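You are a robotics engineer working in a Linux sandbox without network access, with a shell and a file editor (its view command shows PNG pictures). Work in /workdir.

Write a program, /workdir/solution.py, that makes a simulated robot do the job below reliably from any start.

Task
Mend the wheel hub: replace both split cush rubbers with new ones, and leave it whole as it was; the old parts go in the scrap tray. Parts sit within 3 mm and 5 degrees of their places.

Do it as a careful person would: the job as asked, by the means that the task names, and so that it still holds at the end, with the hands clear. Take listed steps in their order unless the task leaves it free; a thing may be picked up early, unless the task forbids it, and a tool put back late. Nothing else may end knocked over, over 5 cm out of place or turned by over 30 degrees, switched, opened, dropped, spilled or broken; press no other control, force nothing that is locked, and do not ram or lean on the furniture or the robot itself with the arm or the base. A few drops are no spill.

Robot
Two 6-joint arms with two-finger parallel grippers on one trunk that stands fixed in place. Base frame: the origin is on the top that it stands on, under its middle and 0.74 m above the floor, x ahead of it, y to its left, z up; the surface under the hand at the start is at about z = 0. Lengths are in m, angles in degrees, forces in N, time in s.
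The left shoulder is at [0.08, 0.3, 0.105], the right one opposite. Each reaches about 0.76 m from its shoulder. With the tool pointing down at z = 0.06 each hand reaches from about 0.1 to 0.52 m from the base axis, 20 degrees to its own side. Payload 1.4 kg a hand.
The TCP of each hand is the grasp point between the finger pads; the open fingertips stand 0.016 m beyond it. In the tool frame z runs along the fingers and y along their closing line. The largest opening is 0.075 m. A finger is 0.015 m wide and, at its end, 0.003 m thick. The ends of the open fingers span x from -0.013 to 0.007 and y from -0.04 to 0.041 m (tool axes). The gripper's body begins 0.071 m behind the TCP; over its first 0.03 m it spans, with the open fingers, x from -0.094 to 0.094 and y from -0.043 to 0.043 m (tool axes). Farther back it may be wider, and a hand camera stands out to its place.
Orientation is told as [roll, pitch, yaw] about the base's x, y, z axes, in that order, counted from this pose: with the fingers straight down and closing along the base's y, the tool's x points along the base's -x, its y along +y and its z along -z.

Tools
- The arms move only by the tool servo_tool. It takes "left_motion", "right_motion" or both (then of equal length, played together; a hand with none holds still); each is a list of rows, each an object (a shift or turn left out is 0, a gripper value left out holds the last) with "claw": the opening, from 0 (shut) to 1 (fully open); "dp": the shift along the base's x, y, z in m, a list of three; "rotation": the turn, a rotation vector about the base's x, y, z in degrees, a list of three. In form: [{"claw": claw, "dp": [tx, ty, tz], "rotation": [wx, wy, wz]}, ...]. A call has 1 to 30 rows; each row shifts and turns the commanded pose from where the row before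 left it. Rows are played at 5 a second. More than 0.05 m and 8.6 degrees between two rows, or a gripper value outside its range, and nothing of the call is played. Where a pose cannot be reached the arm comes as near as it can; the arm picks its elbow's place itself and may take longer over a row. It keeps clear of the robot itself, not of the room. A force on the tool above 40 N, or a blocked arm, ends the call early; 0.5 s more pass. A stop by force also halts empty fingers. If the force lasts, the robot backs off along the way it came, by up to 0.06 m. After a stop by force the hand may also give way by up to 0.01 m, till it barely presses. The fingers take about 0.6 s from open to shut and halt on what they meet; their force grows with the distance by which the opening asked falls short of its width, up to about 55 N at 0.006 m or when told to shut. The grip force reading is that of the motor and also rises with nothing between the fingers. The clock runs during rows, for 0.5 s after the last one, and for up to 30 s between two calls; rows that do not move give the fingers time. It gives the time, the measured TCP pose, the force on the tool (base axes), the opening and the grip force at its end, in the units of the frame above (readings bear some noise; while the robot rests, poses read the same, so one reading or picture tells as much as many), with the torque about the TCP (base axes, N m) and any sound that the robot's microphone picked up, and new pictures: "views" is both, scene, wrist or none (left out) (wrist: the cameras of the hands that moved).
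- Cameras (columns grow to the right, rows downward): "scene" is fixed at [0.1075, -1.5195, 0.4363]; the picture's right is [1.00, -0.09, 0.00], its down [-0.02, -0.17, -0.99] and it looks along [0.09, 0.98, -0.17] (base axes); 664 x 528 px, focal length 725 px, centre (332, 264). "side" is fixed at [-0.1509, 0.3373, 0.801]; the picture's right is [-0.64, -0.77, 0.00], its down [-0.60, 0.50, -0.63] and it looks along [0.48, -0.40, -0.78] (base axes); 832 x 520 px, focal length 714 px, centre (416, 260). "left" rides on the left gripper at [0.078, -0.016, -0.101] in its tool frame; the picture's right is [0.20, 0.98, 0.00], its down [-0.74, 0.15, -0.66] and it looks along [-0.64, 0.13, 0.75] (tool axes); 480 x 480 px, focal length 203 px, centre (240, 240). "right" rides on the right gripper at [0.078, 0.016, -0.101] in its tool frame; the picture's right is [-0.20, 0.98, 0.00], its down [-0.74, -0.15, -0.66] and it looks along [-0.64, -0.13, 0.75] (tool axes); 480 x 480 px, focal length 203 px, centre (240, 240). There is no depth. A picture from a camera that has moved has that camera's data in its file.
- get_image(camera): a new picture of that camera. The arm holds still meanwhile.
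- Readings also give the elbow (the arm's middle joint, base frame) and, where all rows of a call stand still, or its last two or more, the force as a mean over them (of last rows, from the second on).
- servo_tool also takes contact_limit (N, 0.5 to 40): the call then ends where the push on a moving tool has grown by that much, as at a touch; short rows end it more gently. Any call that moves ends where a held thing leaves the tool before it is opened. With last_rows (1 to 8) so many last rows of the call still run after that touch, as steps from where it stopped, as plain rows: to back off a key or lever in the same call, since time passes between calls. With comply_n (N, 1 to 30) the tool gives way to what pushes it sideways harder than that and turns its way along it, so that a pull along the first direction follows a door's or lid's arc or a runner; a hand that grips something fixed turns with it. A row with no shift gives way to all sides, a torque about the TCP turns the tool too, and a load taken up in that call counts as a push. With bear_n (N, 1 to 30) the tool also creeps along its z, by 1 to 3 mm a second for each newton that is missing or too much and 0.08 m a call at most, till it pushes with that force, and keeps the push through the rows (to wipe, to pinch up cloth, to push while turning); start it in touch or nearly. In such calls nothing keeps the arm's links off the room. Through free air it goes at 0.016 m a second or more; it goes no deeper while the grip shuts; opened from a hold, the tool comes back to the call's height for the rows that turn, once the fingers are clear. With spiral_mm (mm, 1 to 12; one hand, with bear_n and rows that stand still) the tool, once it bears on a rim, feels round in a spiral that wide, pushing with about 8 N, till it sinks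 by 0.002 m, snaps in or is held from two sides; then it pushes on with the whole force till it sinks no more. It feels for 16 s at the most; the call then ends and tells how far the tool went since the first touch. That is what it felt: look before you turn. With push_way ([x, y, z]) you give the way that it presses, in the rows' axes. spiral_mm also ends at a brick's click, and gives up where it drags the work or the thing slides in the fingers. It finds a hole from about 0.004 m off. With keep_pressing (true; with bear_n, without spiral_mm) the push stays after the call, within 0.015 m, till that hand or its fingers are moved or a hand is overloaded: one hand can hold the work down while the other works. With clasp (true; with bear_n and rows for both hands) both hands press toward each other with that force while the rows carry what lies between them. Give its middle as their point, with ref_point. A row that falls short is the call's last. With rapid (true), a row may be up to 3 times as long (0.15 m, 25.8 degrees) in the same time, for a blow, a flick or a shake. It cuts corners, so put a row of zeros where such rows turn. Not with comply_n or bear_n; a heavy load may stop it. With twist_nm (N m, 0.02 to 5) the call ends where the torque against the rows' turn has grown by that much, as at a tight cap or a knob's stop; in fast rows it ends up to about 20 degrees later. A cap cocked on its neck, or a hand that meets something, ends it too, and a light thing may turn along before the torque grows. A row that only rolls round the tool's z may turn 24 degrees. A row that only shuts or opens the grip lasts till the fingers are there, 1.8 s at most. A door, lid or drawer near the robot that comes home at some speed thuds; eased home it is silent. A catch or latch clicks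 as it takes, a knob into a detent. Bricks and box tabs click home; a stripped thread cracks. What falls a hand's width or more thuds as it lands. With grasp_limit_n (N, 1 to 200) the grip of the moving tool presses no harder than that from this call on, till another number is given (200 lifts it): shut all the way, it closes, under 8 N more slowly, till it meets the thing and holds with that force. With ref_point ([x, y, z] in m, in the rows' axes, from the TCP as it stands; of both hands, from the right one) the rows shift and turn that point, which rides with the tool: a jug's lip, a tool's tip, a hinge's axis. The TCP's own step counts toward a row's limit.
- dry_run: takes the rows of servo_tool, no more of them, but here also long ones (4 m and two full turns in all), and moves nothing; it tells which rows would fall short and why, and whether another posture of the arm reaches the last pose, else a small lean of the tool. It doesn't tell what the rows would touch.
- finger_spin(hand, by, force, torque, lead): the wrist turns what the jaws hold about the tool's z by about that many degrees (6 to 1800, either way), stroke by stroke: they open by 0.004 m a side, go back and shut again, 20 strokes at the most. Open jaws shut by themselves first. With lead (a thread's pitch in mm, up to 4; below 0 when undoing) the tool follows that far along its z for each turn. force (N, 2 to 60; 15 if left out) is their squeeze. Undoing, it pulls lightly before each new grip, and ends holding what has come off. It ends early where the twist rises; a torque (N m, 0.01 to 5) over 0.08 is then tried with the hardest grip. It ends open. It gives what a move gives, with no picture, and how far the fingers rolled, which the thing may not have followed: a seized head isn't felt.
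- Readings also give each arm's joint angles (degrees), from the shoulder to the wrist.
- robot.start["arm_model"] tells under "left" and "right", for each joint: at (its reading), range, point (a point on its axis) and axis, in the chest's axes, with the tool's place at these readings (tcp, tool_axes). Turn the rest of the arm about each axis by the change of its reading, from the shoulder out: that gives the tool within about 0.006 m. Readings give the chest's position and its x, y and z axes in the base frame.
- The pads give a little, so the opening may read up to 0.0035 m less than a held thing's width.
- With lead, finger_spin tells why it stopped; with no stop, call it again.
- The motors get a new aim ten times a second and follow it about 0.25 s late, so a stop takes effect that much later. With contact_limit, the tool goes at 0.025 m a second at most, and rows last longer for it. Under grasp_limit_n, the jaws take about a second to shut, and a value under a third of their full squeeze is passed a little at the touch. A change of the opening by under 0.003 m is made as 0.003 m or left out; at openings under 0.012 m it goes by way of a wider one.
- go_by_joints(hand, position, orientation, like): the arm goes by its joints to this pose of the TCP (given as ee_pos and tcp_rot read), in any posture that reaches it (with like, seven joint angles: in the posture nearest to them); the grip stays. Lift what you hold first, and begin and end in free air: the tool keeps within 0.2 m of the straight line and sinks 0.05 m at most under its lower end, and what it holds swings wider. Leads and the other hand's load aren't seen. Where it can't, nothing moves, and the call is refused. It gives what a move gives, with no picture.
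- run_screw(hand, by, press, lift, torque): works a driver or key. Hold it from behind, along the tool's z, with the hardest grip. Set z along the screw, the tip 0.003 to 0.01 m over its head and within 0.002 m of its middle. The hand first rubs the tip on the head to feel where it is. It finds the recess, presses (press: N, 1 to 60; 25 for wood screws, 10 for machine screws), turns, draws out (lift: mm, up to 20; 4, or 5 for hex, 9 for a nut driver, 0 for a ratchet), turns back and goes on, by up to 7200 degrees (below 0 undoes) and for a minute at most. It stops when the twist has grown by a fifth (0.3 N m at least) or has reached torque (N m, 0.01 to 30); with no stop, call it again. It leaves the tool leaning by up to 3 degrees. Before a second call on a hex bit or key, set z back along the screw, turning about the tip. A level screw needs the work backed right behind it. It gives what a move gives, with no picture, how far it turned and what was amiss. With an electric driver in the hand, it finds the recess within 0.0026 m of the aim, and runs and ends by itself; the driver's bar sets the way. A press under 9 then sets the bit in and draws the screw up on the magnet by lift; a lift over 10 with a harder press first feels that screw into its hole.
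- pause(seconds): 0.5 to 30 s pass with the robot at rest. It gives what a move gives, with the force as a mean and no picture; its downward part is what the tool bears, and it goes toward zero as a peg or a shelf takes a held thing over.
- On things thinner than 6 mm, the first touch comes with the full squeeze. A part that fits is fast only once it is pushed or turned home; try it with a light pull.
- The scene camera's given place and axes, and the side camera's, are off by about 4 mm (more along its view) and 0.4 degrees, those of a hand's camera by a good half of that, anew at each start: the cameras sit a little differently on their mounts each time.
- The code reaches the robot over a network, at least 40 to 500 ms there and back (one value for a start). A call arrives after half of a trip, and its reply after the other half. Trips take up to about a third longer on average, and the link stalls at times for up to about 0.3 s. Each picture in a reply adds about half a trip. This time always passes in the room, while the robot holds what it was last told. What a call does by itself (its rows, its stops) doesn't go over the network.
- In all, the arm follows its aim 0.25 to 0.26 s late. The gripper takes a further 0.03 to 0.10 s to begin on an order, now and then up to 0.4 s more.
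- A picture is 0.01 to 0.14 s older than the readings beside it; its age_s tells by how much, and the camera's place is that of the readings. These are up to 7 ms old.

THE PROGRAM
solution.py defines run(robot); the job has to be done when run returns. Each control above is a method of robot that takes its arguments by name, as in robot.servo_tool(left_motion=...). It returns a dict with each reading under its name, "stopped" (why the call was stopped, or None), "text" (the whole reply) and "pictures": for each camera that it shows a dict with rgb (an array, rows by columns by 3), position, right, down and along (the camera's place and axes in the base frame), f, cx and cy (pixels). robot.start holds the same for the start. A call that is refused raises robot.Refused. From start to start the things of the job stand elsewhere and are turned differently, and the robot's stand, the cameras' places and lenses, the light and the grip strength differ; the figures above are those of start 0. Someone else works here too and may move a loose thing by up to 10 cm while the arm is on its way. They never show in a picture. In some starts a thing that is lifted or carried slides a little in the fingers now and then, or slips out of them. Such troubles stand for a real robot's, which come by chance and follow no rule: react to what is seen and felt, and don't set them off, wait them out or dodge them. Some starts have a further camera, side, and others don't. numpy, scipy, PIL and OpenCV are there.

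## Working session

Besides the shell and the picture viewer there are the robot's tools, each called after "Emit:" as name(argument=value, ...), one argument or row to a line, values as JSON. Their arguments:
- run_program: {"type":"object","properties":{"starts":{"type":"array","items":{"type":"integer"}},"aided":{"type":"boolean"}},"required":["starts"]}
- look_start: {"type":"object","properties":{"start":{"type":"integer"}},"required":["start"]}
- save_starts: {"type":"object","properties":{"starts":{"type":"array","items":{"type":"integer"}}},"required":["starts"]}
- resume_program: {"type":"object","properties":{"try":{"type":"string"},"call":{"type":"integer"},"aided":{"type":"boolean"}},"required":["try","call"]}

Start 0 reads:
time: 0.0
left_ee_pos: [0.3983, 0.298, 0.1287]
left_tcp_rot: [-0.2, -0.1, 0.1]
left_force: [-0.2, -0.4, -0.4]
left_wrist_torque: [0.0, 0.0, -0.03]
left_gripper_width: 0.075
left_grasp_force: 0.0
left_joint angles: [0.2, 24.9, 0.0, 73.3, 81.7, 89.8, 0.3]
left_elbow: [0.1909, 0.2989, 0.3449]
right_ee_pos: [0.3976, -0.2986, 0.1311]
right_tcp_rot: [0.1, 0.1, 0.4]
right_force: [0.1, -0.2, 0.1]
right_wrist_torque: [0.0, -0.03, -0.01]
right_gripper_width: 0.075
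right_grasp_force: 0.1
right_joint angles: [0.2, 24.9, 0.0, 72.8, 82.4, 89.9, -0.2]
right_elbow: [0.1909, -0.299, 0.344]
chest position: [0.0001, 0.0001, 0.105]
chest axes: [[1.0, 0.0, 0.0], [0.0, 1.0, 0.0], [0.0, 0.0, 1.0]]
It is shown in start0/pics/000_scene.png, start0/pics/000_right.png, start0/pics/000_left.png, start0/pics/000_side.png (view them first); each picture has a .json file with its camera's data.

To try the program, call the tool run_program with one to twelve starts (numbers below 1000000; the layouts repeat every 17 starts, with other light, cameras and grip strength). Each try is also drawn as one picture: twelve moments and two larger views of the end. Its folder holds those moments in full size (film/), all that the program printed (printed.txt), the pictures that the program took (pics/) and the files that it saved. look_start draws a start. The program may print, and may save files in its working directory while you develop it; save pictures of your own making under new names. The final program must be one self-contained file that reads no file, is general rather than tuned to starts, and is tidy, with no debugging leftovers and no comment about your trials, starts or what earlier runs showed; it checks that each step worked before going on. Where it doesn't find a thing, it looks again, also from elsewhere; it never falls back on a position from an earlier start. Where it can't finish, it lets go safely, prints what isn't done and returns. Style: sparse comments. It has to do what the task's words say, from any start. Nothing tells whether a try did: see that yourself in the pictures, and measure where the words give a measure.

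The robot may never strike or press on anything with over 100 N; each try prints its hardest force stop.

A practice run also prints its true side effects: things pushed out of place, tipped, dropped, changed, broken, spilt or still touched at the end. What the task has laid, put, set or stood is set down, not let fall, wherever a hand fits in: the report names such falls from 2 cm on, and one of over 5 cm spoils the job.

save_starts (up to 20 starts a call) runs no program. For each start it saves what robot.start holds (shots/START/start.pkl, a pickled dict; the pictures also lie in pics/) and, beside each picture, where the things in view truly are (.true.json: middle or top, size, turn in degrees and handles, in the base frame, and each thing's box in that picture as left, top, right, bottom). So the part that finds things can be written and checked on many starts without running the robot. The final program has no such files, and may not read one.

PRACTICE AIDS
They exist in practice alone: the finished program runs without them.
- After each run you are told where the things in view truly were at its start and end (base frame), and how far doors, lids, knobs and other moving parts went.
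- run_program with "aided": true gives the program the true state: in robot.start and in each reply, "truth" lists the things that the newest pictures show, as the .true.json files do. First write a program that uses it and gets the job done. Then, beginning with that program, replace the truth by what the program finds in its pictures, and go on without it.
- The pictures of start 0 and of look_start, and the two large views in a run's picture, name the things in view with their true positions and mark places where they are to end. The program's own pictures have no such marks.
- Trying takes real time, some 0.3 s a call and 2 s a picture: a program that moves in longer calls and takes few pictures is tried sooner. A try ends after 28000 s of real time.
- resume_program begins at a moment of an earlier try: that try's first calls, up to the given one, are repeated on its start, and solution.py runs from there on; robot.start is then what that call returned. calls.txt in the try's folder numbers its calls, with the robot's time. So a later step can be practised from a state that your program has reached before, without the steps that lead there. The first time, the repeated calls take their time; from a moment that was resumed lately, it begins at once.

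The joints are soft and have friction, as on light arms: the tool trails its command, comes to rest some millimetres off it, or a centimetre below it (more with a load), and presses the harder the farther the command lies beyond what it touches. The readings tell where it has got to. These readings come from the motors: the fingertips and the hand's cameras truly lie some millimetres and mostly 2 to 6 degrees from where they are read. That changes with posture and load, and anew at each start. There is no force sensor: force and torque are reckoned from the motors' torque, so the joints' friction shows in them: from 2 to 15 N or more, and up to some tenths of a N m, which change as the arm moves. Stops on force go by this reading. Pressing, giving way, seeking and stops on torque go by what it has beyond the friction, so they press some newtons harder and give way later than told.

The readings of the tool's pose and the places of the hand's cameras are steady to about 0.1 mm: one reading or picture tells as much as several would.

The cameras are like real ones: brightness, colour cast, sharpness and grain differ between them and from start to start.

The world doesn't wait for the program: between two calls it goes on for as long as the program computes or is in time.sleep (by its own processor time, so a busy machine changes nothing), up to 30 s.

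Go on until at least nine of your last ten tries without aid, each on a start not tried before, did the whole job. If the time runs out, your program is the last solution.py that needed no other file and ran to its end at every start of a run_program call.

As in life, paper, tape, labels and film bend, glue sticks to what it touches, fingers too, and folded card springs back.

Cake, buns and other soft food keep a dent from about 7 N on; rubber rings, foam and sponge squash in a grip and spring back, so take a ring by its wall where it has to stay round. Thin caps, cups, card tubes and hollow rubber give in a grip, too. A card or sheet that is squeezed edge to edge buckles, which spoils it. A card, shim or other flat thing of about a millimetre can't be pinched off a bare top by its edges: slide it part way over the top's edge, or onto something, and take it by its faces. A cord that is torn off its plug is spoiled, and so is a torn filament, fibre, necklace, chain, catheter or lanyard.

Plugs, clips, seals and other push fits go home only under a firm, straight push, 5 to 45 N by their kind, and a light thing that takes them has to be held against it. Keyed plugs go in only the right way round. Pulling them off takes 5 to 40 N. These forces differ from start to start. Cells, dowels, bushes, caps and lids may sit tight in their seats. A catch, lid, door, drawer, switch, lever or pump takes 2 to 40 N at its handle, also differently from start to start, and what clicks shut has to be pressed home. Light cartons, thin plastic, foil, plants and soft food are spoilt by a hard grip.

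```bash
cd /workdir; ls -laR . | head -100; nproc; free -g; python3 -V
```

```text
.:
total 16
drwxr-xr-x  4 agent agent 4096 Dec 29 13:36 .
drwxr-xr-x 22 root  root  4096 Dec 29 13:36 ..
drwxr-xr-x  2 agent agent 4096 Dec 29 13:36 pics
drwxr-xr-x  3 agent agent 4096 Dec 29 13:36 start0

./pics:
total 8
drwxr-xr-x 2 agent agent 4096 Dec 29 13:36 .
drwxr-xr-x 4 agent agent 4096 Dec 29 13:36 ..

./start0:
total 12
drwxr-xr-x 3 agent agent 4096 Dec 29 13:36 .
drwxr-xr-x 4 agent agent 4096 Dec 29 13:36 ..
drwxr-xr-x 2 agent agent 4096 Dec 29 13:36 pics

./start0/pics:
total 1724
drwxr-xr-x 2 agent agent   4096 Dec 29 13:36 .
drwxr-xr-x 3 agent agent   4096 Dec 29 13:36 ..
-rw-r--r-- 1 agent agent    196 Jan  1  1970 000_left.json
-rw-r--r-- 1 agent agent 252635 Jan  1  1970 000_left.png
-rw-r--r-- 1 agent agent    196 Jan  1  1970 000_right.json
-rw-r--r-- 1 agent agent 347235 Jan  1  1970 000_right.png
-rw-r--r-- 1 agent agent    198 Jan  1  1970 000_scene.json
-rw-r--r-- 1 agent agent 563496 Jan  1  1970 000_scene.png
-rw-r--r-- 1 agent agent    198 Jan  1  1970 000_side.json
-rw-r--r-- 1 agent agent 572028 Jan  1  1970 000_side.png
2
               total        used        free      shared  buff/cache   available
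Mem:               3           0           3           0           0           3
Swap:              0           0           0
Python 3.13.15
```

View /workdir/start0/pics/000_scene.png

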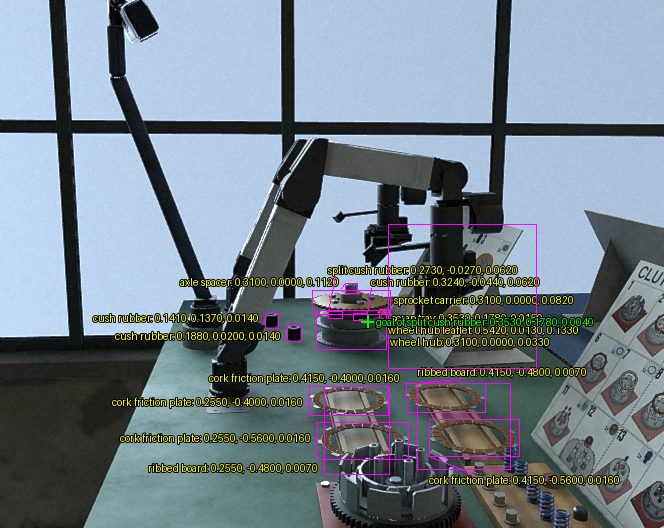

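View /workdir/start0/pics/000_side.png

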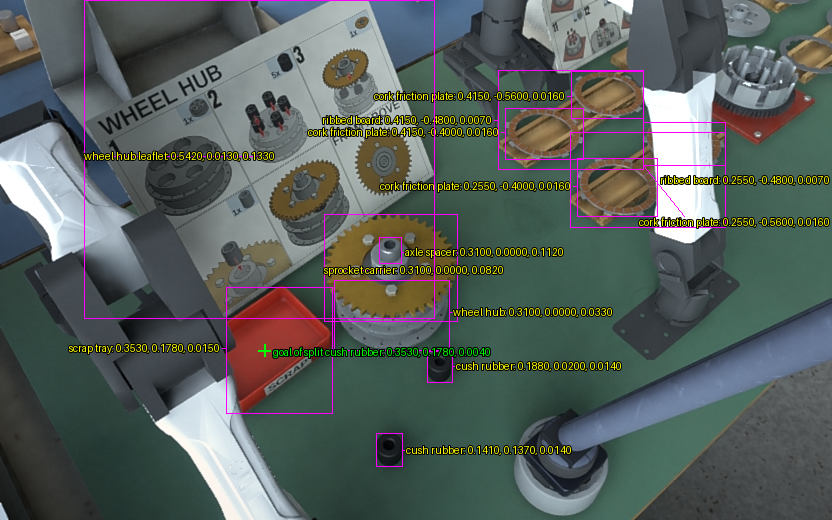

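View /workdir/start0/pics/000_left.png

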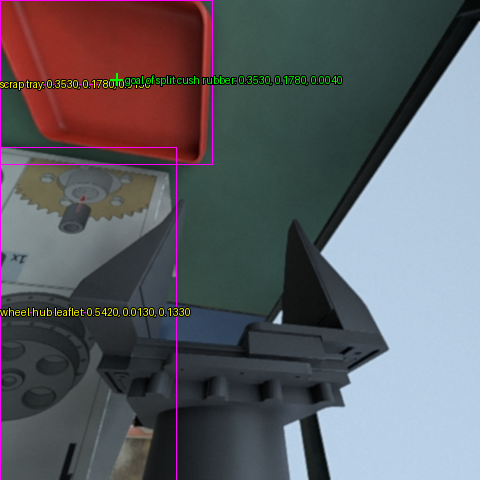

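View /workdir/start0/pics/000_right.png

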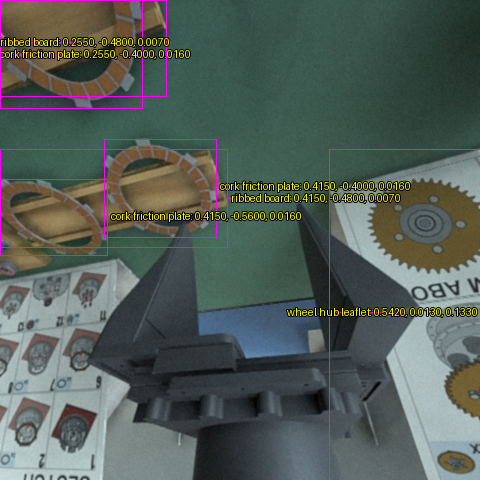

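Emit:
save_starts(
  starts=[0,1,2,3,4,5,6,7,8,9,10,11,12,13,14,15,16],
)

```text
shots/0: start.pkl, pics/000_scene.true.json, pics/000_right.true.json, pics/000_left.true.json, pics/000_side.true.json
shots/1: start.pkl, pics/000_scene.true.json, pics/000_right.true.json, pics/000_left.true.json, pics/000_side.true.json
shots/2: start.pkl, pics/000_scene.true.json, pics/000_right.true.json, pics/000_left.true.json, pics/000_side.true.json
shots/3: start.pkl, pics/000_scene.true.json, pics/000_right.true.json, pics/000_left.true.json, pics/000_side.true.json
shots/4: start.pkl, pics/000_scene.true.json, pics/000_right.true.json, pics/000_left.true.json, pics/000_side.true.json
shots/5: start.pkl, pics/000_scene.true.json, pics/000_right.true.json, pics/000_left.true.json, pics/000_side.true.json
shots/6: start.pkl, pics/000_scene.true.json, pics/000_right.true.json, pics/000_left.true.json, pics/000_side.true.json
shots/7: start.pkl, pics/000_scene.true.json, pics/000_right.true.json, pics/000_left.true.json, pics/000_side.true.json
shots/8: start.pkl, pics/000_scene.true.json, pics/000_right.true.json, pics/000_left.true.json, pics/000_side.true.json
shots/9: start.pkl, pics/000_scene.true.json, pics/000_right.true.json, pics/000_left.true.json, pics/000_side.true.json
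shots/10: start.pkl, pics/000_scene.true.json, pics/000_right.true.json, pics/000_left.true.json, pics/000_side.true.json
shots/11: start.pkl, pics/000_scene.true.json, pics/000_right.true.json, pics/000_left.true.json, pics/000_side.true.json
shots/12: start.pkl, pics/000_scene.true.json, pics/000_right.true.json, pics/000_left.true.json, pics/000_side.true.json
shots/13: start.pkl, pics/000_scene.true.json, pics/000_right.true.json, pics/000_left.true.json, pics/000_side.true.json
shots/14: start.pkl, pics/000_scene.true.json, pics/000_right.true.json, pics/000_left.true.json, pics/000_side.true.json
shots/15: start.pkl, pics/000_scene.true.json, pics/000_right.true.json, pics/000_left.true.json, pics/000_side.true.json
shots/16: start.pkl, pics/000_scene.true.json, pics/000_right.true.json, pics/000_left.true.json, pics/000_side.true.json
```

```bash
cd /workdir; cat start0/pics/*.json; ls -R shots | head -40; pip list 2>/dev/null
```

```text
{"position": [0.32, 0.2824, 0.2286], "right": [-0.2045, 0.9789, -0.0024], "down": [0.737, 0.1557, 0.6578], "along": [0.6442, 0.1327, -0.7533], "f": 202.8, "cx": 240.0, "cy": 240.0, "age_s": 0.042}{"position": [0.32, -0.2827, 0.2323], "right": [0.1959, 0.9806, 0.0031], "down": [0.7408, -0.15, 0.6548], "along": [0.6425, -0.1261, -0.7558], "f": 202.8, "cx": 240.0, "cy": 240.0, "age_s": 0.026}{"position": [0.1075, -1.5195, 0.4363], "right": [0.9957, -0.0923, 0.0], "down": [-0.0155, -0.1675, -0.9857], "along": [0.091, 0.9815, -0.1682], "f": 725.3, "cx": 332.0, "cy": 264.0, "age_s": 0.031}{"position": [-0.1509, 0.3373, 0.801], "right": [-0.6355, -0.7721, 0.0], "down": [-0.6021, 0.4956, -0.626], "along": [0.4833, -0.3978, -0.7799], "f": 714.3, "cx": 416.0, "cy": 260.0, "age_s": 0.019}shots:
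0
1
10
11
12
13
14
15
16
2
3
4
5
6
7
8
9

shots/0:
pics
start.pkl

shots/0/pics:
000_left.json
000_left.png
000_left.true.json
000_right.json
000_right.png
000_right.true.json
000_scene.json
000_scene.png
000_scene.true.json
000_side.json
000_side.png
000_side.true.json

shots/1:
pics
start.pkl
```

```bash
cd /workdir; cat shots/0/pics/000_side.true.json; echo; cat shots/0/pics/000_scene.true.json; echo; python3 -c "
import pickle
d=pickle.load(open('shots/0/start.pkl','rb'))
for k,v in d.items():
    if k=='pictures':
        for c,p in v.items(): print(c,{a:(b if a!='rgb' else b.shape) for a,b in p.items()})
    else: print(k,repr(v))
"; python3 -c "
import cv2,scipy,numpy,PIL;print(cv2.__version__,scipy.__version__,numpy.__version__,PIL.__version__)"; python3 -c "import matplotlib"; python3 -c "import mujoco"; python3 -c "import sklearn"; python3 -c "import torch"; which gcc
```

```text
{"time_s": 0.0, "things": [{"name": "cush rubber", "centre": [0.188, 0.02, 0.014], "size": [0.03, 0.03, 0.028], "yaw": -129.0, "tilt": 0, "foot_top_z": [0.0, 0.028], "box": [427, 351, 452, 382]}, {"name": "cush rubber", "centre": [0.141, 0.137, 0.014], "size": [0.03, 0.03, 0.028], "yaw": -176.0, "tilt": 0, "foot_top_z": [0.0, 0.028], "box": [376, 433, 402, 466]}, {"name": "cush rubber", "centre": [0.324, -0.044, 0.062], "size": [0.03, 0.03, 0.028], "yaw": -90.0, "tilt": 0, "foot_top_z": [0.048, 0.076]}, {"name": "sprocket carrier", "centre": [0.31, 0.0, 0.082], "size": [0.169, 0.169, 0.052], "yaw": -90.0, "tilt": 0, "foot_top_z": [0.056, 0.108], "box": [324, 214, 457, 321]}, {"name": "axle spacer", "centre": [0.31, 0.0, 0.112], "size": [0.026, 0.026, 0.028], "yaw": -90.0, "tilt": 0, "foot_top_z": [0.098, 0.126], "box": [379, 237, 401, 263]}, {"name": "split cush rubber", "centre": [0.273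, -0.027, 0.062], "size": [0.03, 0.03, 0.028], "yaw": -90.0, "tilt": 0, "foot_top_z": [0.048, 0.076]}, {"name": "scrap tray", "top": [0.353, 0.178, 0.004], "size": [0.144, 0.104], "yaw": -86.0}, {"name": "cork friction plate", "centre": [0.415, -0.4, 0.016], "size": [0.129, 0.129, 0.003], "yaw": -12.0, "tilt": 0, "foot_top_z": [0.014, 0.017], "box": [505, 108, 583, 159]}, {"name": "scrap tray", "centre": [0.353, 0.178, 0.015], "size": [0.15, 0.11, 0.03], "yaw": -86.0, "tilt": 0, "foot_top_z": [0.0, 0.03], "box": [226, 287, 332, 413]}, {"name": "cork friction plate", "centre": [0.255, -0.4, 0.016], "size": [0.129, 0.129, 0.003], "yaw": -64.0, "tilt": 0, "foot_top_z": [0.014, 0.017], "box": [577, 158, 657, 216]}, {"name": "ribbed board", "centre": [0.415, -0.48, 0.007], "size": [0.3, 0.068, 0.014], "yaw": -90.0, "tilt": 0, "foot_top_z": [0.0, 0.014], "box": [498, 70, 643, 169]}, {"name": "ribbed board", "centre": [0.255, -0.48, 0.007], "size": [0.3, 0.068, 0.014], "yaw": -90.0, "tilt": 0, "foot_top_z": [0.0, 0.014], "box": [570, 132, 725, 227]}, {"name": "cork friction plate", "centre": [0.415, -0.56, 0.016], "size": [0.129, 0.129, 0.003], "yaw": -38.0, "tilt": 0, "foot_top_z": [0.014, 0.017], "box": [571, 71, 643, 118]}, {"name": "wheel hub leaflet", "centre": [0.542, 0.013, 0.133], "size": [0.42, 0.193, 0.265], "yaw": -86.0, "tilt": 0, "foot_top_z": [0.0, 0.265], "box": [84, 0, 434, 318]}, {"name": "cork friction plate", "centre": [0.255, -0.56, 0.016], "size": [0.129, 0.129, 0.003], "yaw": -90.0, "tilt": 0, "foot_top_z": [0.014, 0.017], "box": [643, 122, 725, 165]}, {"name": "wheel hub", "centre": [0.31, 0.0, 0.033], "size": [0.152, 0.152, 0.066], "yaw": -90.0, "tilt": 0, "foot_top_z": [0.0, 0.066], "box": [334, 280, 449, 350]}]}
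{"time_s": 0.0, "things": [{"name": "cush rubber", "centre": [0.188, 0.02, 0.014], "size": [0.03, 0.03, 0.028], "yaw": -129.0, "tilt": 0, "foot_top_z": [0.0, 0.028], "box": [287, 325, 301, 341]}, {"name": "cush rubber", "centre": [0.141, 0.137, 0.014], "size": [0.03, 0.03, 0.028], "yaw": -176.0, "tilt": 0, "foot_top_z": [0.0, 0.028], "box": [265, 313, 278, 328]}, {"name": "cush rubber", "centre": [0.324, -0.044, 0.062], "size": [0.03, 0.03, 0.028], "yaw": -90.0, "tilt": 0, "foot_top_z": [0.048, 0.076], "box": [353, 313, 367, 320]}, {"name": "sprocket carrier", "centre": [0.31, 0.0, 0.082], "size": [0.169, 0.169, 0.052], "yaw": -90.0, "tilt": 0, "foot_top_z": [0.056, 0.108], "box": [312, 290, 390, 314]}, {"name": "axle spacer", "centre": [0.31, 0.0, 0.112], "size": [0.026, 0.026, 0.028], "yaw": -90.0, "tilt": 0, "foot_top_z": [0.098, 0.126], "box": [345, 283, 357, 293]}, {"name": "split cush rubber", "centre": [0.273, -0.027, 0.062], "size": [0.03, 0.03, 0.028], "yaw": -90.0, "tilt": 0, "foot_top_z": [0.048, 0.076], "box": [328, 311, 342, 318]}, {"name": "scrap tray", "top": [0.353, 0.178, 0.004], "size": [0.144, 0.104], "yaw": -86.0}, {"name": "cork friction plate", "centre": [0.415, -0.4, 0.016], "size": [0.129, 0.129, 0.003], "yaw": -12.0, "tilt": 0, "foot_top_z": [0.014, 0.017], "box": [406, 383, 485, 412]}, {"name": "scrap tray", "centre": [0.353, 0.178, 0.015], "size": [0.15, 0.11, 0.03], "yaw": -86.0, "tilt": 0, "foot_top_z": [0.0, 0.03], "box": [379, 309, 388, 326]}, {"name": "cork friction plate", "centre": [0.255, -0.4, 0.016], "size": [0.129, 0.129, 0.003], "yaw": -64.0, "tilt": 0, "foot_top_z": [0.014, 0.017], "box": [309, 386, 388, 415]}, {"name": "ribbed board", "centre": [0.415, -0.48, 0.007], "size": [0.3, 0.068, 0.014], "yaw": -90.0, "tilt": 0, "foot_top_z":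 [0.0, 0.014], "box": [417, 383, 510, 469]}, {"name": "ribbed board", "centre": [0.255, -0.48, 0.007], "size": [0.3, 0.068, 0.014], "yaw": -90.0, "tilt": 0, "foot_top_z": [0.0, 0.014], "box": [324, 386, 389, 474]}, {"name": "cork friction plate", "centre": [0.415, -0.56, 0.016], "size": [0.129, 0.129, 0.003], "yaw": -38.0, "tilt": 0, "foot_top_z": [0.014, 0.017], "box": [429, 419, 519, 456]}, {"name": "wheel hub leaflet", "centre": [0.542, 0.013, 0.133], "size": [0.42, 0.193, 0.265], "yaw": -86.0, "tilt": 0, "foot_top_z": [0.0, 0.265], "box": [388, 224, 536, 368]}, {"name": "cork friction plate", "centre": [0.255, -0.56, 0.016], "size": [0.129, 0.129, 0.003], "yaw": -90.0, "tilt": 0, "foot_top_z": [0.014, 0.017], "box": [317, 422, 408, 459]}, {"name": "wheel hub", "centre": [0.31, 0.0, 0.033], "size": [0.152, 0.152, 0.066], "yaw": -90.0, "tilt": 0, "foot_top_z": [0.0, 0.066], "box": [316, 310, 386, 349]}]}
stopped None
text 'time: 0.0\nleft_ee_pos: [0.3983, 0.298, 0.1287]\nleft_tcp_rot: [-0.2, -0.1, 0.1]\nleft_force: [-0.2, -0.4, -0.4]\nleft_wrist_torque: [0.0, 0.0, -0.03]\nleft_gripper_width: 0.075\nleft_grasp_force: 0.0\nleft_joint angles: [0.2, 24.9, 0.0, 73.3, 81.7, 89.8, 0.3]\nleft_elbow: [0.1909, 0.2989, 0.3449]\nright_ee_pos: [0.3976, -0.2986, 0.1311]\nright_tcp_rot: [0.1, 0.1, 0.4]\nright_force: [0.1, -0.2, 0.1]\nright_wrist_torque: [0.0, -0.03, -0.01]\nright_gripper_width: 0.075\nright_grasp_force: 0.1\nright_joint angles: [0.2, 24.9, 0.0, 72.8, 82.4, 89.9, -0.2]\nright_elbow: [0.1909, -0.299, 0.344]\nchest position: [0.0001, 0.0001, 0.105]\nchest axes: [[1.0, 0.0, 0.0], [0.0, 1.0, 0.0], [0.0, 0.0, 1.0]]'
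time 0.0
left_ee_pos [0.3983, 0.298, 0.1287]
left_tcp_rot [-0.2, -0.1, 0.1]
left_force [-0.2, -0.4, -0.4]
left_wrist_torque [0.0, 0.0, -0.03]
left_gripper_width 0.075
left_grasp_force 0.0
left_joint angles [0.2, 24.9, 0.0, 73.3, 81.7, 89.8, 0.3]
left_elbow [0.1909, 0.2989, 0.3449]
right_ee_pos [0.3976, -0.2986, 0.1311]
right_tcp_rot [0.1, 0.1, 0.4]
right_force [0.1, -0.2, 0.1]
right_wrist_torque [0.0, -0.03, -0.01]
right_gripper_width 0.075
right_grasp_force 0.1
right_joint angles [0.2, 24.9, 0.0, 72.8, 82.4, 89.9, -0.2]
right_elbow [0.1909, -0.299, 0.344]
chest position [0.0001, 0.0001, 0.105]
chest axes [[1.0, 0.0, 0.0], [0.0, 1.0, 0.0], [0.0, 0.0, 1.0]]
scene {'position': array([ 0.1075, -1.5195,  0.4363]), 'right': array([ 0.9957, -0.0923,  0.    ]), 'down': array([-0.0155, -0.1675, -0.9857]), 'along': array([ 0.091 ,  0.9815, -0.1682]), 'f': 725.3, 'cx': 332.0, 'cy': 264.0, 'age_s': 0.031, 'rgb': (528, 664, 3)}
right {'position': array([ 0.32  , -0.2827,  0.2323]), 'right': array([0.1959, 0.9806, 0.0031]), 'down': array([ 0.7408, -0.15  ,  0.6548]), 'along': array([ 0.6425, -0.1261, -0.7558]), 'f': 202.8, 'cx': 240.0, 'cy': 240.0, 'age_s': 0.026, 'rgb': (480, 480, 3)}
left {'position': array([0.32  , 0.2824, 0.2286]), 'right': array([-0.2045,  0.9789, -0.0024]), 'down': array([0.737 , 0.1557, 0.6578]), 'along': array([ 0.6442,  0.1327, -0.7533]), 'f': 202.8, 'cx': 240.0, 'cy': 240.0, 'age_s': 0.042, 'rgb': (480, 480, 3)}
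side {'position': array([-0.1509,  0.3373,  0.801 ]), 'right': array([-0.6355, -0.7721,  0.    ]), 'down': array([-0.6021,  0.4956, -0.626 ]), 'along': array([ 0.4833, -0.3978, -0.7799]), 'f': 714.3, 'cx': 416.0, 'cy': 260.0, 'age_s': 0.019, 'rgb': (520, 832, 3)}
arm_model {'left': {'at': [0.22, 24.86, 0.0, 73.32, 81.71, 89.82, 0.31], 'range': [[-148.0, 173.0], [-88.0, 118.0], [0.0, 0.0], [2.0, 175.0], [-88.0, 88.0], [2.0, 178.0], [-118.0, 118.0]], 'point': [[0.06, 0.3, -0.0409], [0.08, 0.2999, 0.0], [0.08, 0.2999, 0.0], [0.191, 0.2995, 0.2396], [0.442, 0.2985, 0.2641], [0.4817, 0.2984, 0.1902], [0.4422, 0.2984, 0.1548]], 'axis': [[0.0, 0.0, -1.0], [0.0038, 1.0, 0.0], [0.0, 0.0, 0.0], [0.0038, 1.0, 0.0], [0.0038, 1.0, 0.0], [1.0, -0.0038, 0.0019], [-0.0019, 0.0031, 1.0]], 'slides': [False, False, False, False, False, False, False], 'tcp': [0.3985, 0.2979, 0.0237], 'tool_axes': [[-1.0, -0.0016, -0.0019], [-0.0016, 1.0, -0.0031], [0.0019, -0.0031, -1.0]]}, 'right': {'at': [0.23, 24.92, 0.0, 72.76, 82.42, 89.87, -0.17], 'range': [[-148.0, 173.0], [-88.0, 118.0], [0.0, 0.0], [2.0, 175.0], [-88.0, 88.0], [2.0, 178.0], [-118.0, 118.0]], 'point': [[0.06, -0.3, -0.0409], [0.08, -0.2999, 0.0], [0.08, -0.2999, 0.0], [0.1912, -0.2994, 0.2395], [0.442, -0.2984, 0.2662], [0.4814, -0.2983, 0.1921], [0.4419, -0.2984, 0.1569]], 'axis': [[0.0, 0.0, 1.0], [-0.004, 1.0, 0.0], [0.0, 0.0, 0.0], [-0.004, 1.0, 0.0], [-0.004, 1.0, 0.0], [-1.0, -0.004, 0.0017], [-0.0017, 0.0023, -1.0]], 'slides': [False, False, False, False, False, False, False], 'tcp': [0.3976, -0.2984, 0.026], 'tool_axes': [[-1.0, -0.0071, 0.0016], [-0.0071, 1.0, 0.0023], [-0.0017, 0.0023, -1.0]]}}
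4.12.0 1.16.1 2.3.5 12.3.0Traceback (most recent call last):
  File "<string>", line 1, in <module>
    import matplotlib
ModuleNotFoundError: No module named 'matplotlib'
Traceback (most recent call last):
  File "<string>", line 1, in <module>
    import sklearn
ModuleNotFoundError: No module named 'sklearn'
Traceback (most recent call last):
  File "<string>", line 1, in <module>
    import torch
ModuleNotFoundError: No module named 'torch'
which: no gcc in (/usr/local/sbin:/usr/local/bin:/usr/sbin:/usr/bin:/sbin:/bin)
```

View /workdir/shots/0/pics/000_side.png

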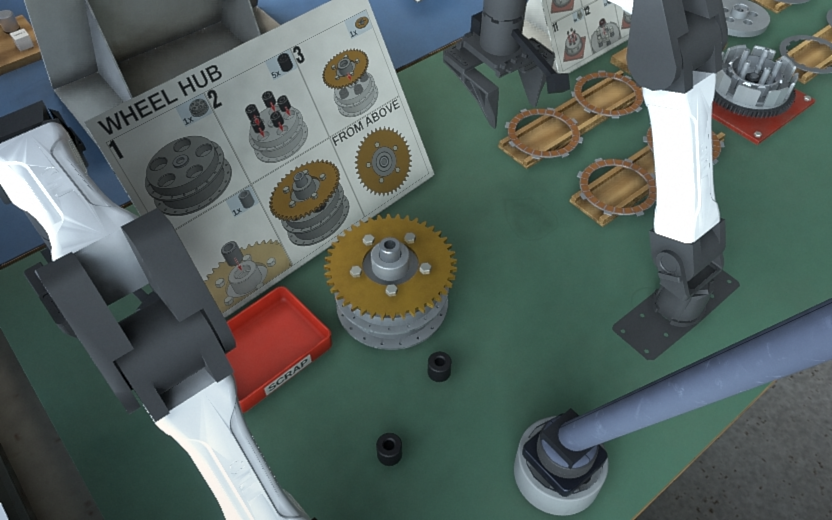

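```bash
cd /workdir; mkdir -p v; python3 -c "
from PIL import Image
im=Image.open('shots/0/pics/000_side.png')
im.crop((80,0,480,370)).resize((1400,1295),Image.LANCZOS).save('v/a.png')
im=Image.open('shots/0/pics/000_scene.png')
im.crop((250,260,450,370)).resize((1400,770),Image.LANCZOS).save('v/b.png')
"
python3 - <<'E'
import json,glob,pickle
for s in range(17):
    th={}
    for c in ['scene','side','left','right']:
        try: d=json.load(open(f'shots/{s}/pics/000_{c}.true.json'))
        except: continue
        for t in d['things']:
            if 'centre' in t: th[(t['name'],tuple(t['centre']))]=t
    st=pickle.load(open(f'shots/{s}/start.pkl','rb'))
    print('---',s,list(st['pictures']),st['left_ee_pos'],st['right_ee_pos'],st['chest position'],st['pictures']['scene']['position'],st['pictures'].get('side',{}).get('position'))
    for k in sorted(th):
        t=th[k]
        if 'cork' in k[0] or 'ribbed' in k[0]: continue
        print('  ',t['name'],t['centre'],t['size'],t['yaw'])
E
```

```text
--- 0 ['scene', 'right', 'left', 'side'] [0.3983, 0.298, 0.1287] [0.3976, -0.2986, 0.1311] [0.0001, 0.0001, 0.105] [ 0.1075 -1.5195  0.4363] [-0.1509  0.3373  0.801 ]
   axle spacer [0.31, 0.0, 0.112] [0.026, 0.026, 0.028] -90.0
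   cush rubber [0.141, 0.137, 0.014] [0.03, 0.03, 0.028] -176.0
   cush rubber [0.188, 0.02, 0.014] [0.03, 0.03, 0.028] -129.0
   cush rubber [0.324, -0.044, 0.062] [0.03, 0.03, 0.028] -90.0
   scrap tray [0.353, 0.178, 0.015] [0.15, 0.11, 0.03] -86.0
   split cush rubber [0.273, -0.027, 0.062] [0.03, 0.03, 0.028] -90.0
   sprocket carrier [0.31, 0.0, 0.082] [0.169, 0.169, 0.052] -90.0
   wheel hub [0.31, 0.0, 0.033] [0.152, 0.152, 0.066] -90.0
   wheel hub leaflet [0.542, 0.013, 0.133] [0.42, 0.193, 0.265] -86.0
--- 1 ['scene', 'right', 'left', 'side'] [0.3986, 0.298, 0.1285] [0.3078, -0.2977, 0.1307] [-0.0, -0.0, 0.1051] [-0.1405 -0.3516  0.8582] [-0.1369  0.0768  1.334 ]
   axle spacer [0.26, 0.0, 0.112] [0.026, 0.026, 0.028] -90.0
   cush rubber [0.091, 0.09, 0.014] [0.03, 0.03, 0.028] 154.0
   cush rubber [0.162, 0.176, 0.014] [0.03, 0.03, 0.028] 131.0
   scrap tray [0.251, 0.291, 0.015] [0.15, 0.11, 0.03] 160.0
   sprocket carrier [0.26, 0.0, 0.082] [0.169, 0.169, 0.052] -90.0
   wheel hub [0.26, 0.0, 0.033] [0.152, 0.152, 0.066] -90.0
   wheel hub leaflet [0.495, -0.089, 0.133] [0.42, 0.193, 0.265] -95.0
--- 2 ['scene', 'right', 'left', 'side'] [0.3982, 0.2981, 0.1311] [0.3987, -0.2981, 0.1308] [-0.0001, 0.0002, 0.1052] [ 0.2514 -0.7689  0.3617] [0.0925 0.0775 0.9639]
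   axle spacer [0.31, -0.05, 0.112] [0.026, 0.026, 0.028] -90.0
   cush rubber [0.203, -0.166, 0.014] [0.03, 0.03, 0.028] 132.0
   cush rubber [0.324, -0.094, 0.062] [0.03, 0.03, 0.028] -90.0
   cush rubber [0.423, -0.063, 0.014] [0.03, 0.03, 0.028] 127.0
   scrap tray [0.351, 0.139, 0.015] [0.15, 0.11, 0.03] -40.0
   split cush rubber [0.273, -0.077, 0.062] [0.03, 0.03, 0.028] -90.0
   sprocket carrier [0.31, -0.05, 0.082] [0.169, 0.169, 0.052] -90.0
   wheel hub [0.31, -0.05, 0.033] [0.152, 0.152, 0.066] -90.0
   wheel hub leaflet [0.583, -0.027, 0.133] [0.42, 0.193, 0.265] -89.0
--- 3 ['scene', 'right', 'left', 'side'] [0.3993, 0.298, 0.1192] [0.3974, -0.2975, 0.1309] [-0.0001, 0.0, 0.105] [ 0.2692 -0.7898  0.3584] [-0.2056 -0.6516  1.0463]
   axle spacer [0.31, 0.0, 0.112] [0.026, 0.026, 0.028] -90.0
   cush rubber [0.075, 0.091, 0.014] [0.03, 0.03, 0.028] -122.0
   cush rubber [0.189, 0.14, 0.014] [0.03, 0.03, 0.028] 139.0
   cush rubber [0.324, -0.044, 0.062] [0.03, 0.03, 0.028] -90.0
   scrap tray [0.36, 0.22, 0.015] [0.15, 0.11, 0.03] -90.0
   split cush rubber [0.273, -0.027, 0.062] [0.03, 0.03, 0.028] -90.0
   sprocket carrier [0.31, 0.0, 0.082] [0.169, 0.169, 0.052] -90.0
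   wheel hub [0.31, 0.0, 0.033] [0.152, 0.152, 0.066] -90.0
   wheel hub leaflet [0.542, -0.001, 0.133] [0.42, 0.193, 0.265] -88.0
--- 4 ['scene', 'right', 'left', 'side'] [0.3993, 0.2978, 0.1201] [0.3982, -0.2983, 0.1309] [0.0, -0.0001, 0.1049] [ 0.3667 -1.1163  0.4566] [ 0.1096 -0.2514  0.9433]
   axle spacer [0.31, -0.05, 0.112] [0.026, 0.026, 0.028] -90.0
   cush rubber [0.208, 0.093, 0.014] [0.03, 0.03, 0.028] -34.0
   cush rubber [0.324, -0.094, 0.062] [0.03, 0.03, 0.028] -90.0
   cush rubber [0.356, -0.05, 0.062] [0.03, 0.03, 0.028] -90.0
   cush rubber [0.439, -0.122, 0.014] [0.03, 0.03, 0.028] -99.0
   scrap tray [0.36, 0.17, 0.015] [0.15, 0.11, 0.03] -90.0
   split cush rubber [0.273, -0.077, 0.062] [0.03, 0.03, 0.028] -90.0
   sprocket carrier [0.31, -0.05, 0.082] [0.169, 0.169, 0.052] -90.0
   wheel hub [0.31, -0.05, 0.033] [0.152, 0.152, 0.066] -90.0
   wheel hub leaflet [0.592, -0.071, 0.133] [0.42, 0.193, 0.265] -91.0
--- 5 ['scene', 'right', 'left', 'side'] [0.3974, 0.2976, 0.132] [0.3977, -0.2981, 0.131] [0.0001, -0.0, 0.105] [-0.1257 -0.4233  0.7575] [ 0.2808 -1.4303  0.7721]
   axle spacer [0.31, -0.05, 0.112] [0.026, 0.026, 0.028] -90.0
   cush rubber [0.118, 0.048, 0.014] [0.03, 0.03, 0.028] -139.0
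   cush rubber [0.126, 0.102, 0.014] [0.03, 0.03, 0.028] -93.0
   cush rubber [0.324, -0.094, 0.062] [0.03, 0.03, 0.028] -90.0
   scrap tray [0.36, 0.17, 0.015] [0.15, 0.11, 0.03] -90.0
   split cush rubber [0.273, -0.077, 0.062] [0.03, 0.03, 0.028] -90.0
   sprocket carrier [0.31, -0.05, 0.082] [0.169, 0.169, 0.052] -90.0
   wheel hub [0.31, -0.05, 0.033] [0.152, 0.152, 0.066] -90.0
   wheel hub leaflet [0.558, 0.065, 0.133] [0.42, 0.193, 0.265] -89.0
--- 6 ['scene', 'right', 'left', 'side'] [0.3994, 0.2976, 0.1101] [0.3983, -0.298, 0.1309] [-0.0, -0.0, 0.105] [ 0.8529 -0.196   0.761 ] [ 0.0118 -0.1055  1.0056]
   axle spacer [0.31, -0.05, 0.112] [0.026, 0.026, 0.028] -90.0
   cush rubber [0.286, 0.109, 0.014] [0.03, 0.03, 0.028] 170.0
   cush rubber [0.341, -0.165, 0.014] [0.03, 0.03, 0.028] 27.0
   scrap tray [0.239, 0.27, 0.015] [0.15, 0.11, 0.03] -27.0
   sprocket carrier [0.31, -0.05, 0.082] [0.169, 0.169, 0.052] -90.0
   wheel hub [0.31, -0.05, 0.033] [0.152, 0.152, 0.066] -90.0
   wheel hub leaflet [0.556, -0.108, 0.133] [0.42, 0.193, 0.265] -81.0
--- 7 ['scene', 'right', 'left', 'side'] [0.3986, 0.298, 0.1313] [0.3976, -0.2982, 0.1308] [-0.0001, 0.0001, 0.105] [ 0.4001 -0.7952  0.3822] [0.0713 0.1607 0.9945]
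   axle spacer [0.31, -0.05, 0.112] [0.026, 0.026, 0.028] -90.0
   cush rubber [0.151, 0.147, 0.014] [0.03, 0.03, 0.028] -69.0
   cush rubber [0.198, 0.237, 0.014] [0.03, 0.03, 0.028] 41.0
   cush rubber [0.324, -0.094, 0.062] [0.03, 0.03, 0.028] -90.0
   cush rubber [0.356, -0.05, 0.062] [0.03, 0.03, 0.028] -90.0
   scrap tray [0.36, 0.17, 0.015] [0.15, 0.11, 0.03] -90.0
   split cush rubber [0.273, -0.077, 0.062] [0.03, 0.03, 0.028] -90.0
   sprocket carrier [0.31, -0.05, 0.082] [0.169, 0.169, 0.052] -90.0
   wheel hub [0.31, -0.05, 0.033] [0.152, 0.152, 0.066] -90.0
   wheel hub leaflet [0.563, -0.132, 0.133] [0.42, 0.193, 0.265] -92.0
--- 8 ['scene', 'right', 'left', 'side'] [0.3995, 0.2981, 0.1107] [0.3982, -0.2979, 0.131] [-0.0, -0.0, 0.1048] [-0.191  -0.2462  0.9548] [ 0.3248 -0.743   0.479 ]
   axle spacer [0.26, 0.2, 0.112] [0.026, 0.026, 0.028] -90.0
   clutch leaflet [0.555, -0.55, 0.133] [0.42, 0.193, 0.265] -90.0
   cush rubber [0.007, 0.42, 0.014] [0.03, 0.03, 0.028] -30.0
   cush rubber [0.274, 0.156, 0.062] [0.03, 0.03, 0.028] -90.0
   cush rubber [0.33, 0.322, 0.014] [0.03, 0.03, 0.028] 177.0
   parts board [0.38, -0.55, 0.011] [0.2, 0.11, 0.021] -90.0
   split cush rubber [0.223, 0.173, 0.062] [0.03, 0.03, 0.028] -90.0
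   sprocket carrier [0.26, 0.2, 0.082] [0.169, 0.169, 0.052] -90.0
   wheel hub [0.26, 0.2, 0.033] [0.152, 0.152, 0.066] -90.0
   wheel hub leaflet [0.541, 0.231, 0.133] [0.42, 0.193, 0.265] -91.0
--- 9 ['scene', 'right', 'left', 'side'] [0.3981, 0.2977, 0.1321] [0.398, -0.2982, 0.1309] [0.0003, -0.0002, 0.1051] [-0.3278 -0.4455  0.6157] [-0.9317 -0.9786  0.6286]
   axle spacer [0.26, 0.0, 0.112] [0.026, 0.026, 0.028] -90.0
   cush rubber [0.001, 0.108, 0.014] [0.03, 0.03, 0.028] 12.0
   cush rubber [0.135, 0.04, 0.014] [0.03, 0.03, 0.028] -89.0
   cush rubber [0.223, 0.027, 0.062] [0.03, 0.03, 0.028] -90.0
   cush rubber [0.274, -0.044, 0.062] [0.03, 0.03, 0.028] -90.0
   scrap tray [0.31, 0.22, 0.015] [0.15, 0.11, 0.03] -90.0
   split cush rubber [0.223, -0.027, 0.062] [0.03, 0.03, 0.028] -90.0
   sprocket carrier [0.26, 0.0, 0.082] [0.169, 0.169, 0.052] -90.0
   wheel hub [0.26, 0.0, 0.033] [0.152, 0.152, 0.066] -90.0
   wheel hub leaflet [0.525, 0.023, 0.133] [0.42, 0.193, 0.265] -94.0
--- 10 ['scene', 'right', 'left', 'side'] [0.398, 0.2979, 0.1327] [0.3984, -0.2977, 0.131] [0.0, -0.0001, 0.1048] [-0.1271 -0.6546  0.542 ] [-0.1803 -0.0973  1.393 ]
   axle spacer [0.31, 0.15, 0.112] [0.026, 0.026, 0.028] -90.0
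   cush rubber [0.143, 0.152, 0.014] [0.03, 0.03, 0.028] -23.0
   cush rubber [0.279, 0.274, 0.014] [0.03, 0.03, 0.028] 99.0
   cush rubber [0.324, 0.106, 0.062] [0.03, 0.03, 0.028] -90.0
   scrap tray [0.204, 0.481, 0.015] [0.15, 0.11, 0.03] -55.0
   split cush rubber [0.273, 0.123, 0.062] [0.03, 0.03, 0.028] -90.0
   sprocket carrier [0.31, 0.15, 0.082] [0.169, 0.169, 0.052] -90.0
   wheel hub [0.31, 0.15, 0.033] [0.152, 0.152, 0.066] -90.0
   wheel hub leaflet [0.56, 0.226, 0.133] [0.42, 0.193, 0.265] -83.0
--- 11 ['scene', 'right', 'left', 'side'] [0.3991, 0.2977, 0.1246] [0.3974, -0.2979, 0.1311] [0.0, 0.0001, 0.1048] [-0.096   0.0244  0.6288] [ 0.4499 -1.5046  0.6506]
   axle spacer [0.31, -0.05, 0.112] [0.026, 0.026, 0.028] -90.0
   cush rubber [0.137, 0.039, 0.014] [0.03, 0.03, 0.028] 30.0
   cush rubber [0.324, -0.094, 0.062] [0.03, 0.03, 0.028] -90.0
   cush rubber [0.351, 0.111, 0.014] [0.03, 0.03, 0.028] -105.0
   scrap tray [0.245, 0.25, 0.015] [0.15, 0.11, 0.03] 115.0
   split cush rubber [0.273, -0.077, 0.062] [0.03, 0.03, 0.028] -90.0
   sprocket carrier [0.31, -0.05, 0.082] [0.169, 0.169, 0.052] -90.0
   wheel hub [0.31, -0.05, 0.033] [0.152, 0.152, 0.066] -90.0
   wheel hub leaflet [0.55, -0.113, 0.133] [0.42, 0.193, 0.265] -80.0
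--- 12 ['scene', 'right', 'left', 'side'] [0.3986, 0.2981, 0.1315] [0.3984, -0.2982, 0.131] [-0.0001, -0.0, 0.1051] [ 1.1145 -0.2121  0.9143] [-0.3116 -0.4848  0.5193]
   axle spacer [0.31, -0.05, 0.112] [0.026, 0.026, 0.028] -90.0
   cush rubber [0.095, 0.123, 0.014] [0.03, 0.03, 0.028] 89.0
   cush rubber [0.196, 0.077, 0.014] [0.03, 0.03, 0.028] -127.0
   scrap tray [0.311, 0.22, 0.015] [0.15, 0.11, 0.03] -176.0
   split cush rubber [0.273, -0.077, 0.062] [0.03, 0.03, 0.028] -90.0
   sprocket carrier [0.31, -0.05, 0.082] [0.169, 0.169, 0.052] -90.0
   wheel hub [0.31, -0.05, 0.033] [0.152, 0.152, 0.066] -90.0
   wheel hub leaflet [0.547, 0.077, 0.133] [0.42, 0.193, 0.265] -93.0
--- 13 ['scene', 'right', 'left', 'side'] [0.3986, 0.2981, 0.1323] [0.3995, -0.2981, 0.1302] [-0.0001, 0.0002, 0.1052] [-0.1088 -0.5989  1.126 ] [-0.3353 -0.5055  0.4609]
   axle spacer [0.31, -0.05, 0.112] [0.026, 0.026, 0.028] -90.0
   cush rubber [0.183, -0.127, 0.014] [0.03, 0.03, 0.028] 44.0
   cush rubber [0.235, 0.083, 0.014] [0.03, 0.03, 0.028] -109.0
   cush rubber [0.273, -0.023, 0.062] [0.03, 0.03, 0.028] -90.0
   cush rubber [0.324, -0.094, 0.062] [0.03, 0.03, 0.028] -90.0
   scrap tray [0.36, 0.17, 0.015] [0.15, 0.11, 0.03] -90.0
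   split cush rubber [0.273, -0.077, 0.062] [0.03, 0.03, 0.028] -90.0
   sprocket carrier [0.31, -0.05, 0.082] [0.169, 0.169, 0.052] -90.0
   wheel hub [0.31, -0.05, 0.033] [0.152, 0.152, 0.066] -90.0
   wheel hub leaflet [0.541, -0.115, 0.133] [0.42, 0.193, 0.265] -94.0
--- 14 ['scene', 'right', 'left', 'side'] [0.3994, 0.2974, 0.113] [0.3995, -0.2985, 0.131] [-0.0, -0.0, 0.1049] [-0.3692 -0.4928  0.6225] [-0.6961 -1.254   0.6655]
   axle spacer [0.21, -0.05, 0.112] [0.026, 0.026, 0.028] -90.0
   cush rubber [-0.027, 0.246, 0.014] [0.03, 0.03, 0.028] -148.0
   cush rubber [0.285, -0.173, 0.014] [0.03, 0.03, 0.028] 21.0
   scrap tray [0.257, 0.143, 0.015] [0.15, 0.11, 0.03] 66.0
   split cush rubber [0.173, -0.077, 0.062] [0.03, 0.03, 0.028] -90.0
   sprocket carrier [0.21, -0.05, 0.082] [0.169, 0.169, 0.052] -90.0
   wheel hub [0.21, -0.05, 0.033] [0.152, 0.152, 0.066] -90.0
   wheel hub leaflet [0.472, 0.021, 0.133] [0.42, 0.193, 0.265] -93.0
--- 15 ['scene', 'right', 'left', 'side'] [0.3987, 0.2981, 0.1262] [0.3988, -0.2981, 0.1307] [0.0, 0.0001, 0.1048] [-0.2295 -0.6257  0.465 ] [-0.0225 -0.1116  0.9859]
   axle spacer [0.31, 0.05, 0.112] [0.026, 0.026, 0.028] -90.0
   cush rubber [0.185, 0.094, 0.014] [0.03, 0.03, 0.028] -15.0
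   cush rubber [0.199, 0.229, 0.014] [0.03, 0.03, 0.028] 107.0
   cush rubber [0.324, 0.006, 0.062] [0.03, 0.03, 0.028] -90.0
   scrap tray [0.36, 0.27, 0.015] [0.15, 0.11, 0.03] -90.0
   split cush rubber [0.273, 0.023, 0.062] [0.03, 0.03, 0.028] -90.0
   sprocket carrier [0.31, 0.05, 0.082] [0.169, 0.169, 0.052] -90.0
   wheel hub [0.31, 0.05, 0.033] [0.152, 0.152, 0.066] -90.0
   wheel hub leaflet [0.535, 0.163, 0.133] [0.42, 0.193, 0.265] -91.0
--- 16 ['scene', 'right', 'left', 'side'] [0.3993, 0.2976, 0.115] [0.3982, -0.298, 0.1309] [-0.0, -0.0003, 0.1051] [-0.1006 -0.3818  0.8037] [ 0.9797 -0.1153  0.5055]
   axle spacer [0.31, -0.05, 0.112] [0.026, 0.026, 0.028] -90.0
   cush rubber [0.137, -0.061, 0.014] [0.03, 0.03, 0.028] 85.0
   cush rubber [0.251, 0.302, 0.014] [0.03, 0.03, 0.028] -160.0
   scrap tray [0.348, 0.112, 0.015] [0.15, 0.11, 0.03] 9.0
   sprocket carrier [0.31, -0.05, 0.082] [0.169, 0.169, 0.052] -90.0
   wheel hub [0.31, -0.05, 0.033] [0.152, 0.152, 0.066] -90.0
   wheel hub leaflet [0.572, -0.048, 0.133] [0.42, 0.193, 0.265] -91.0
```

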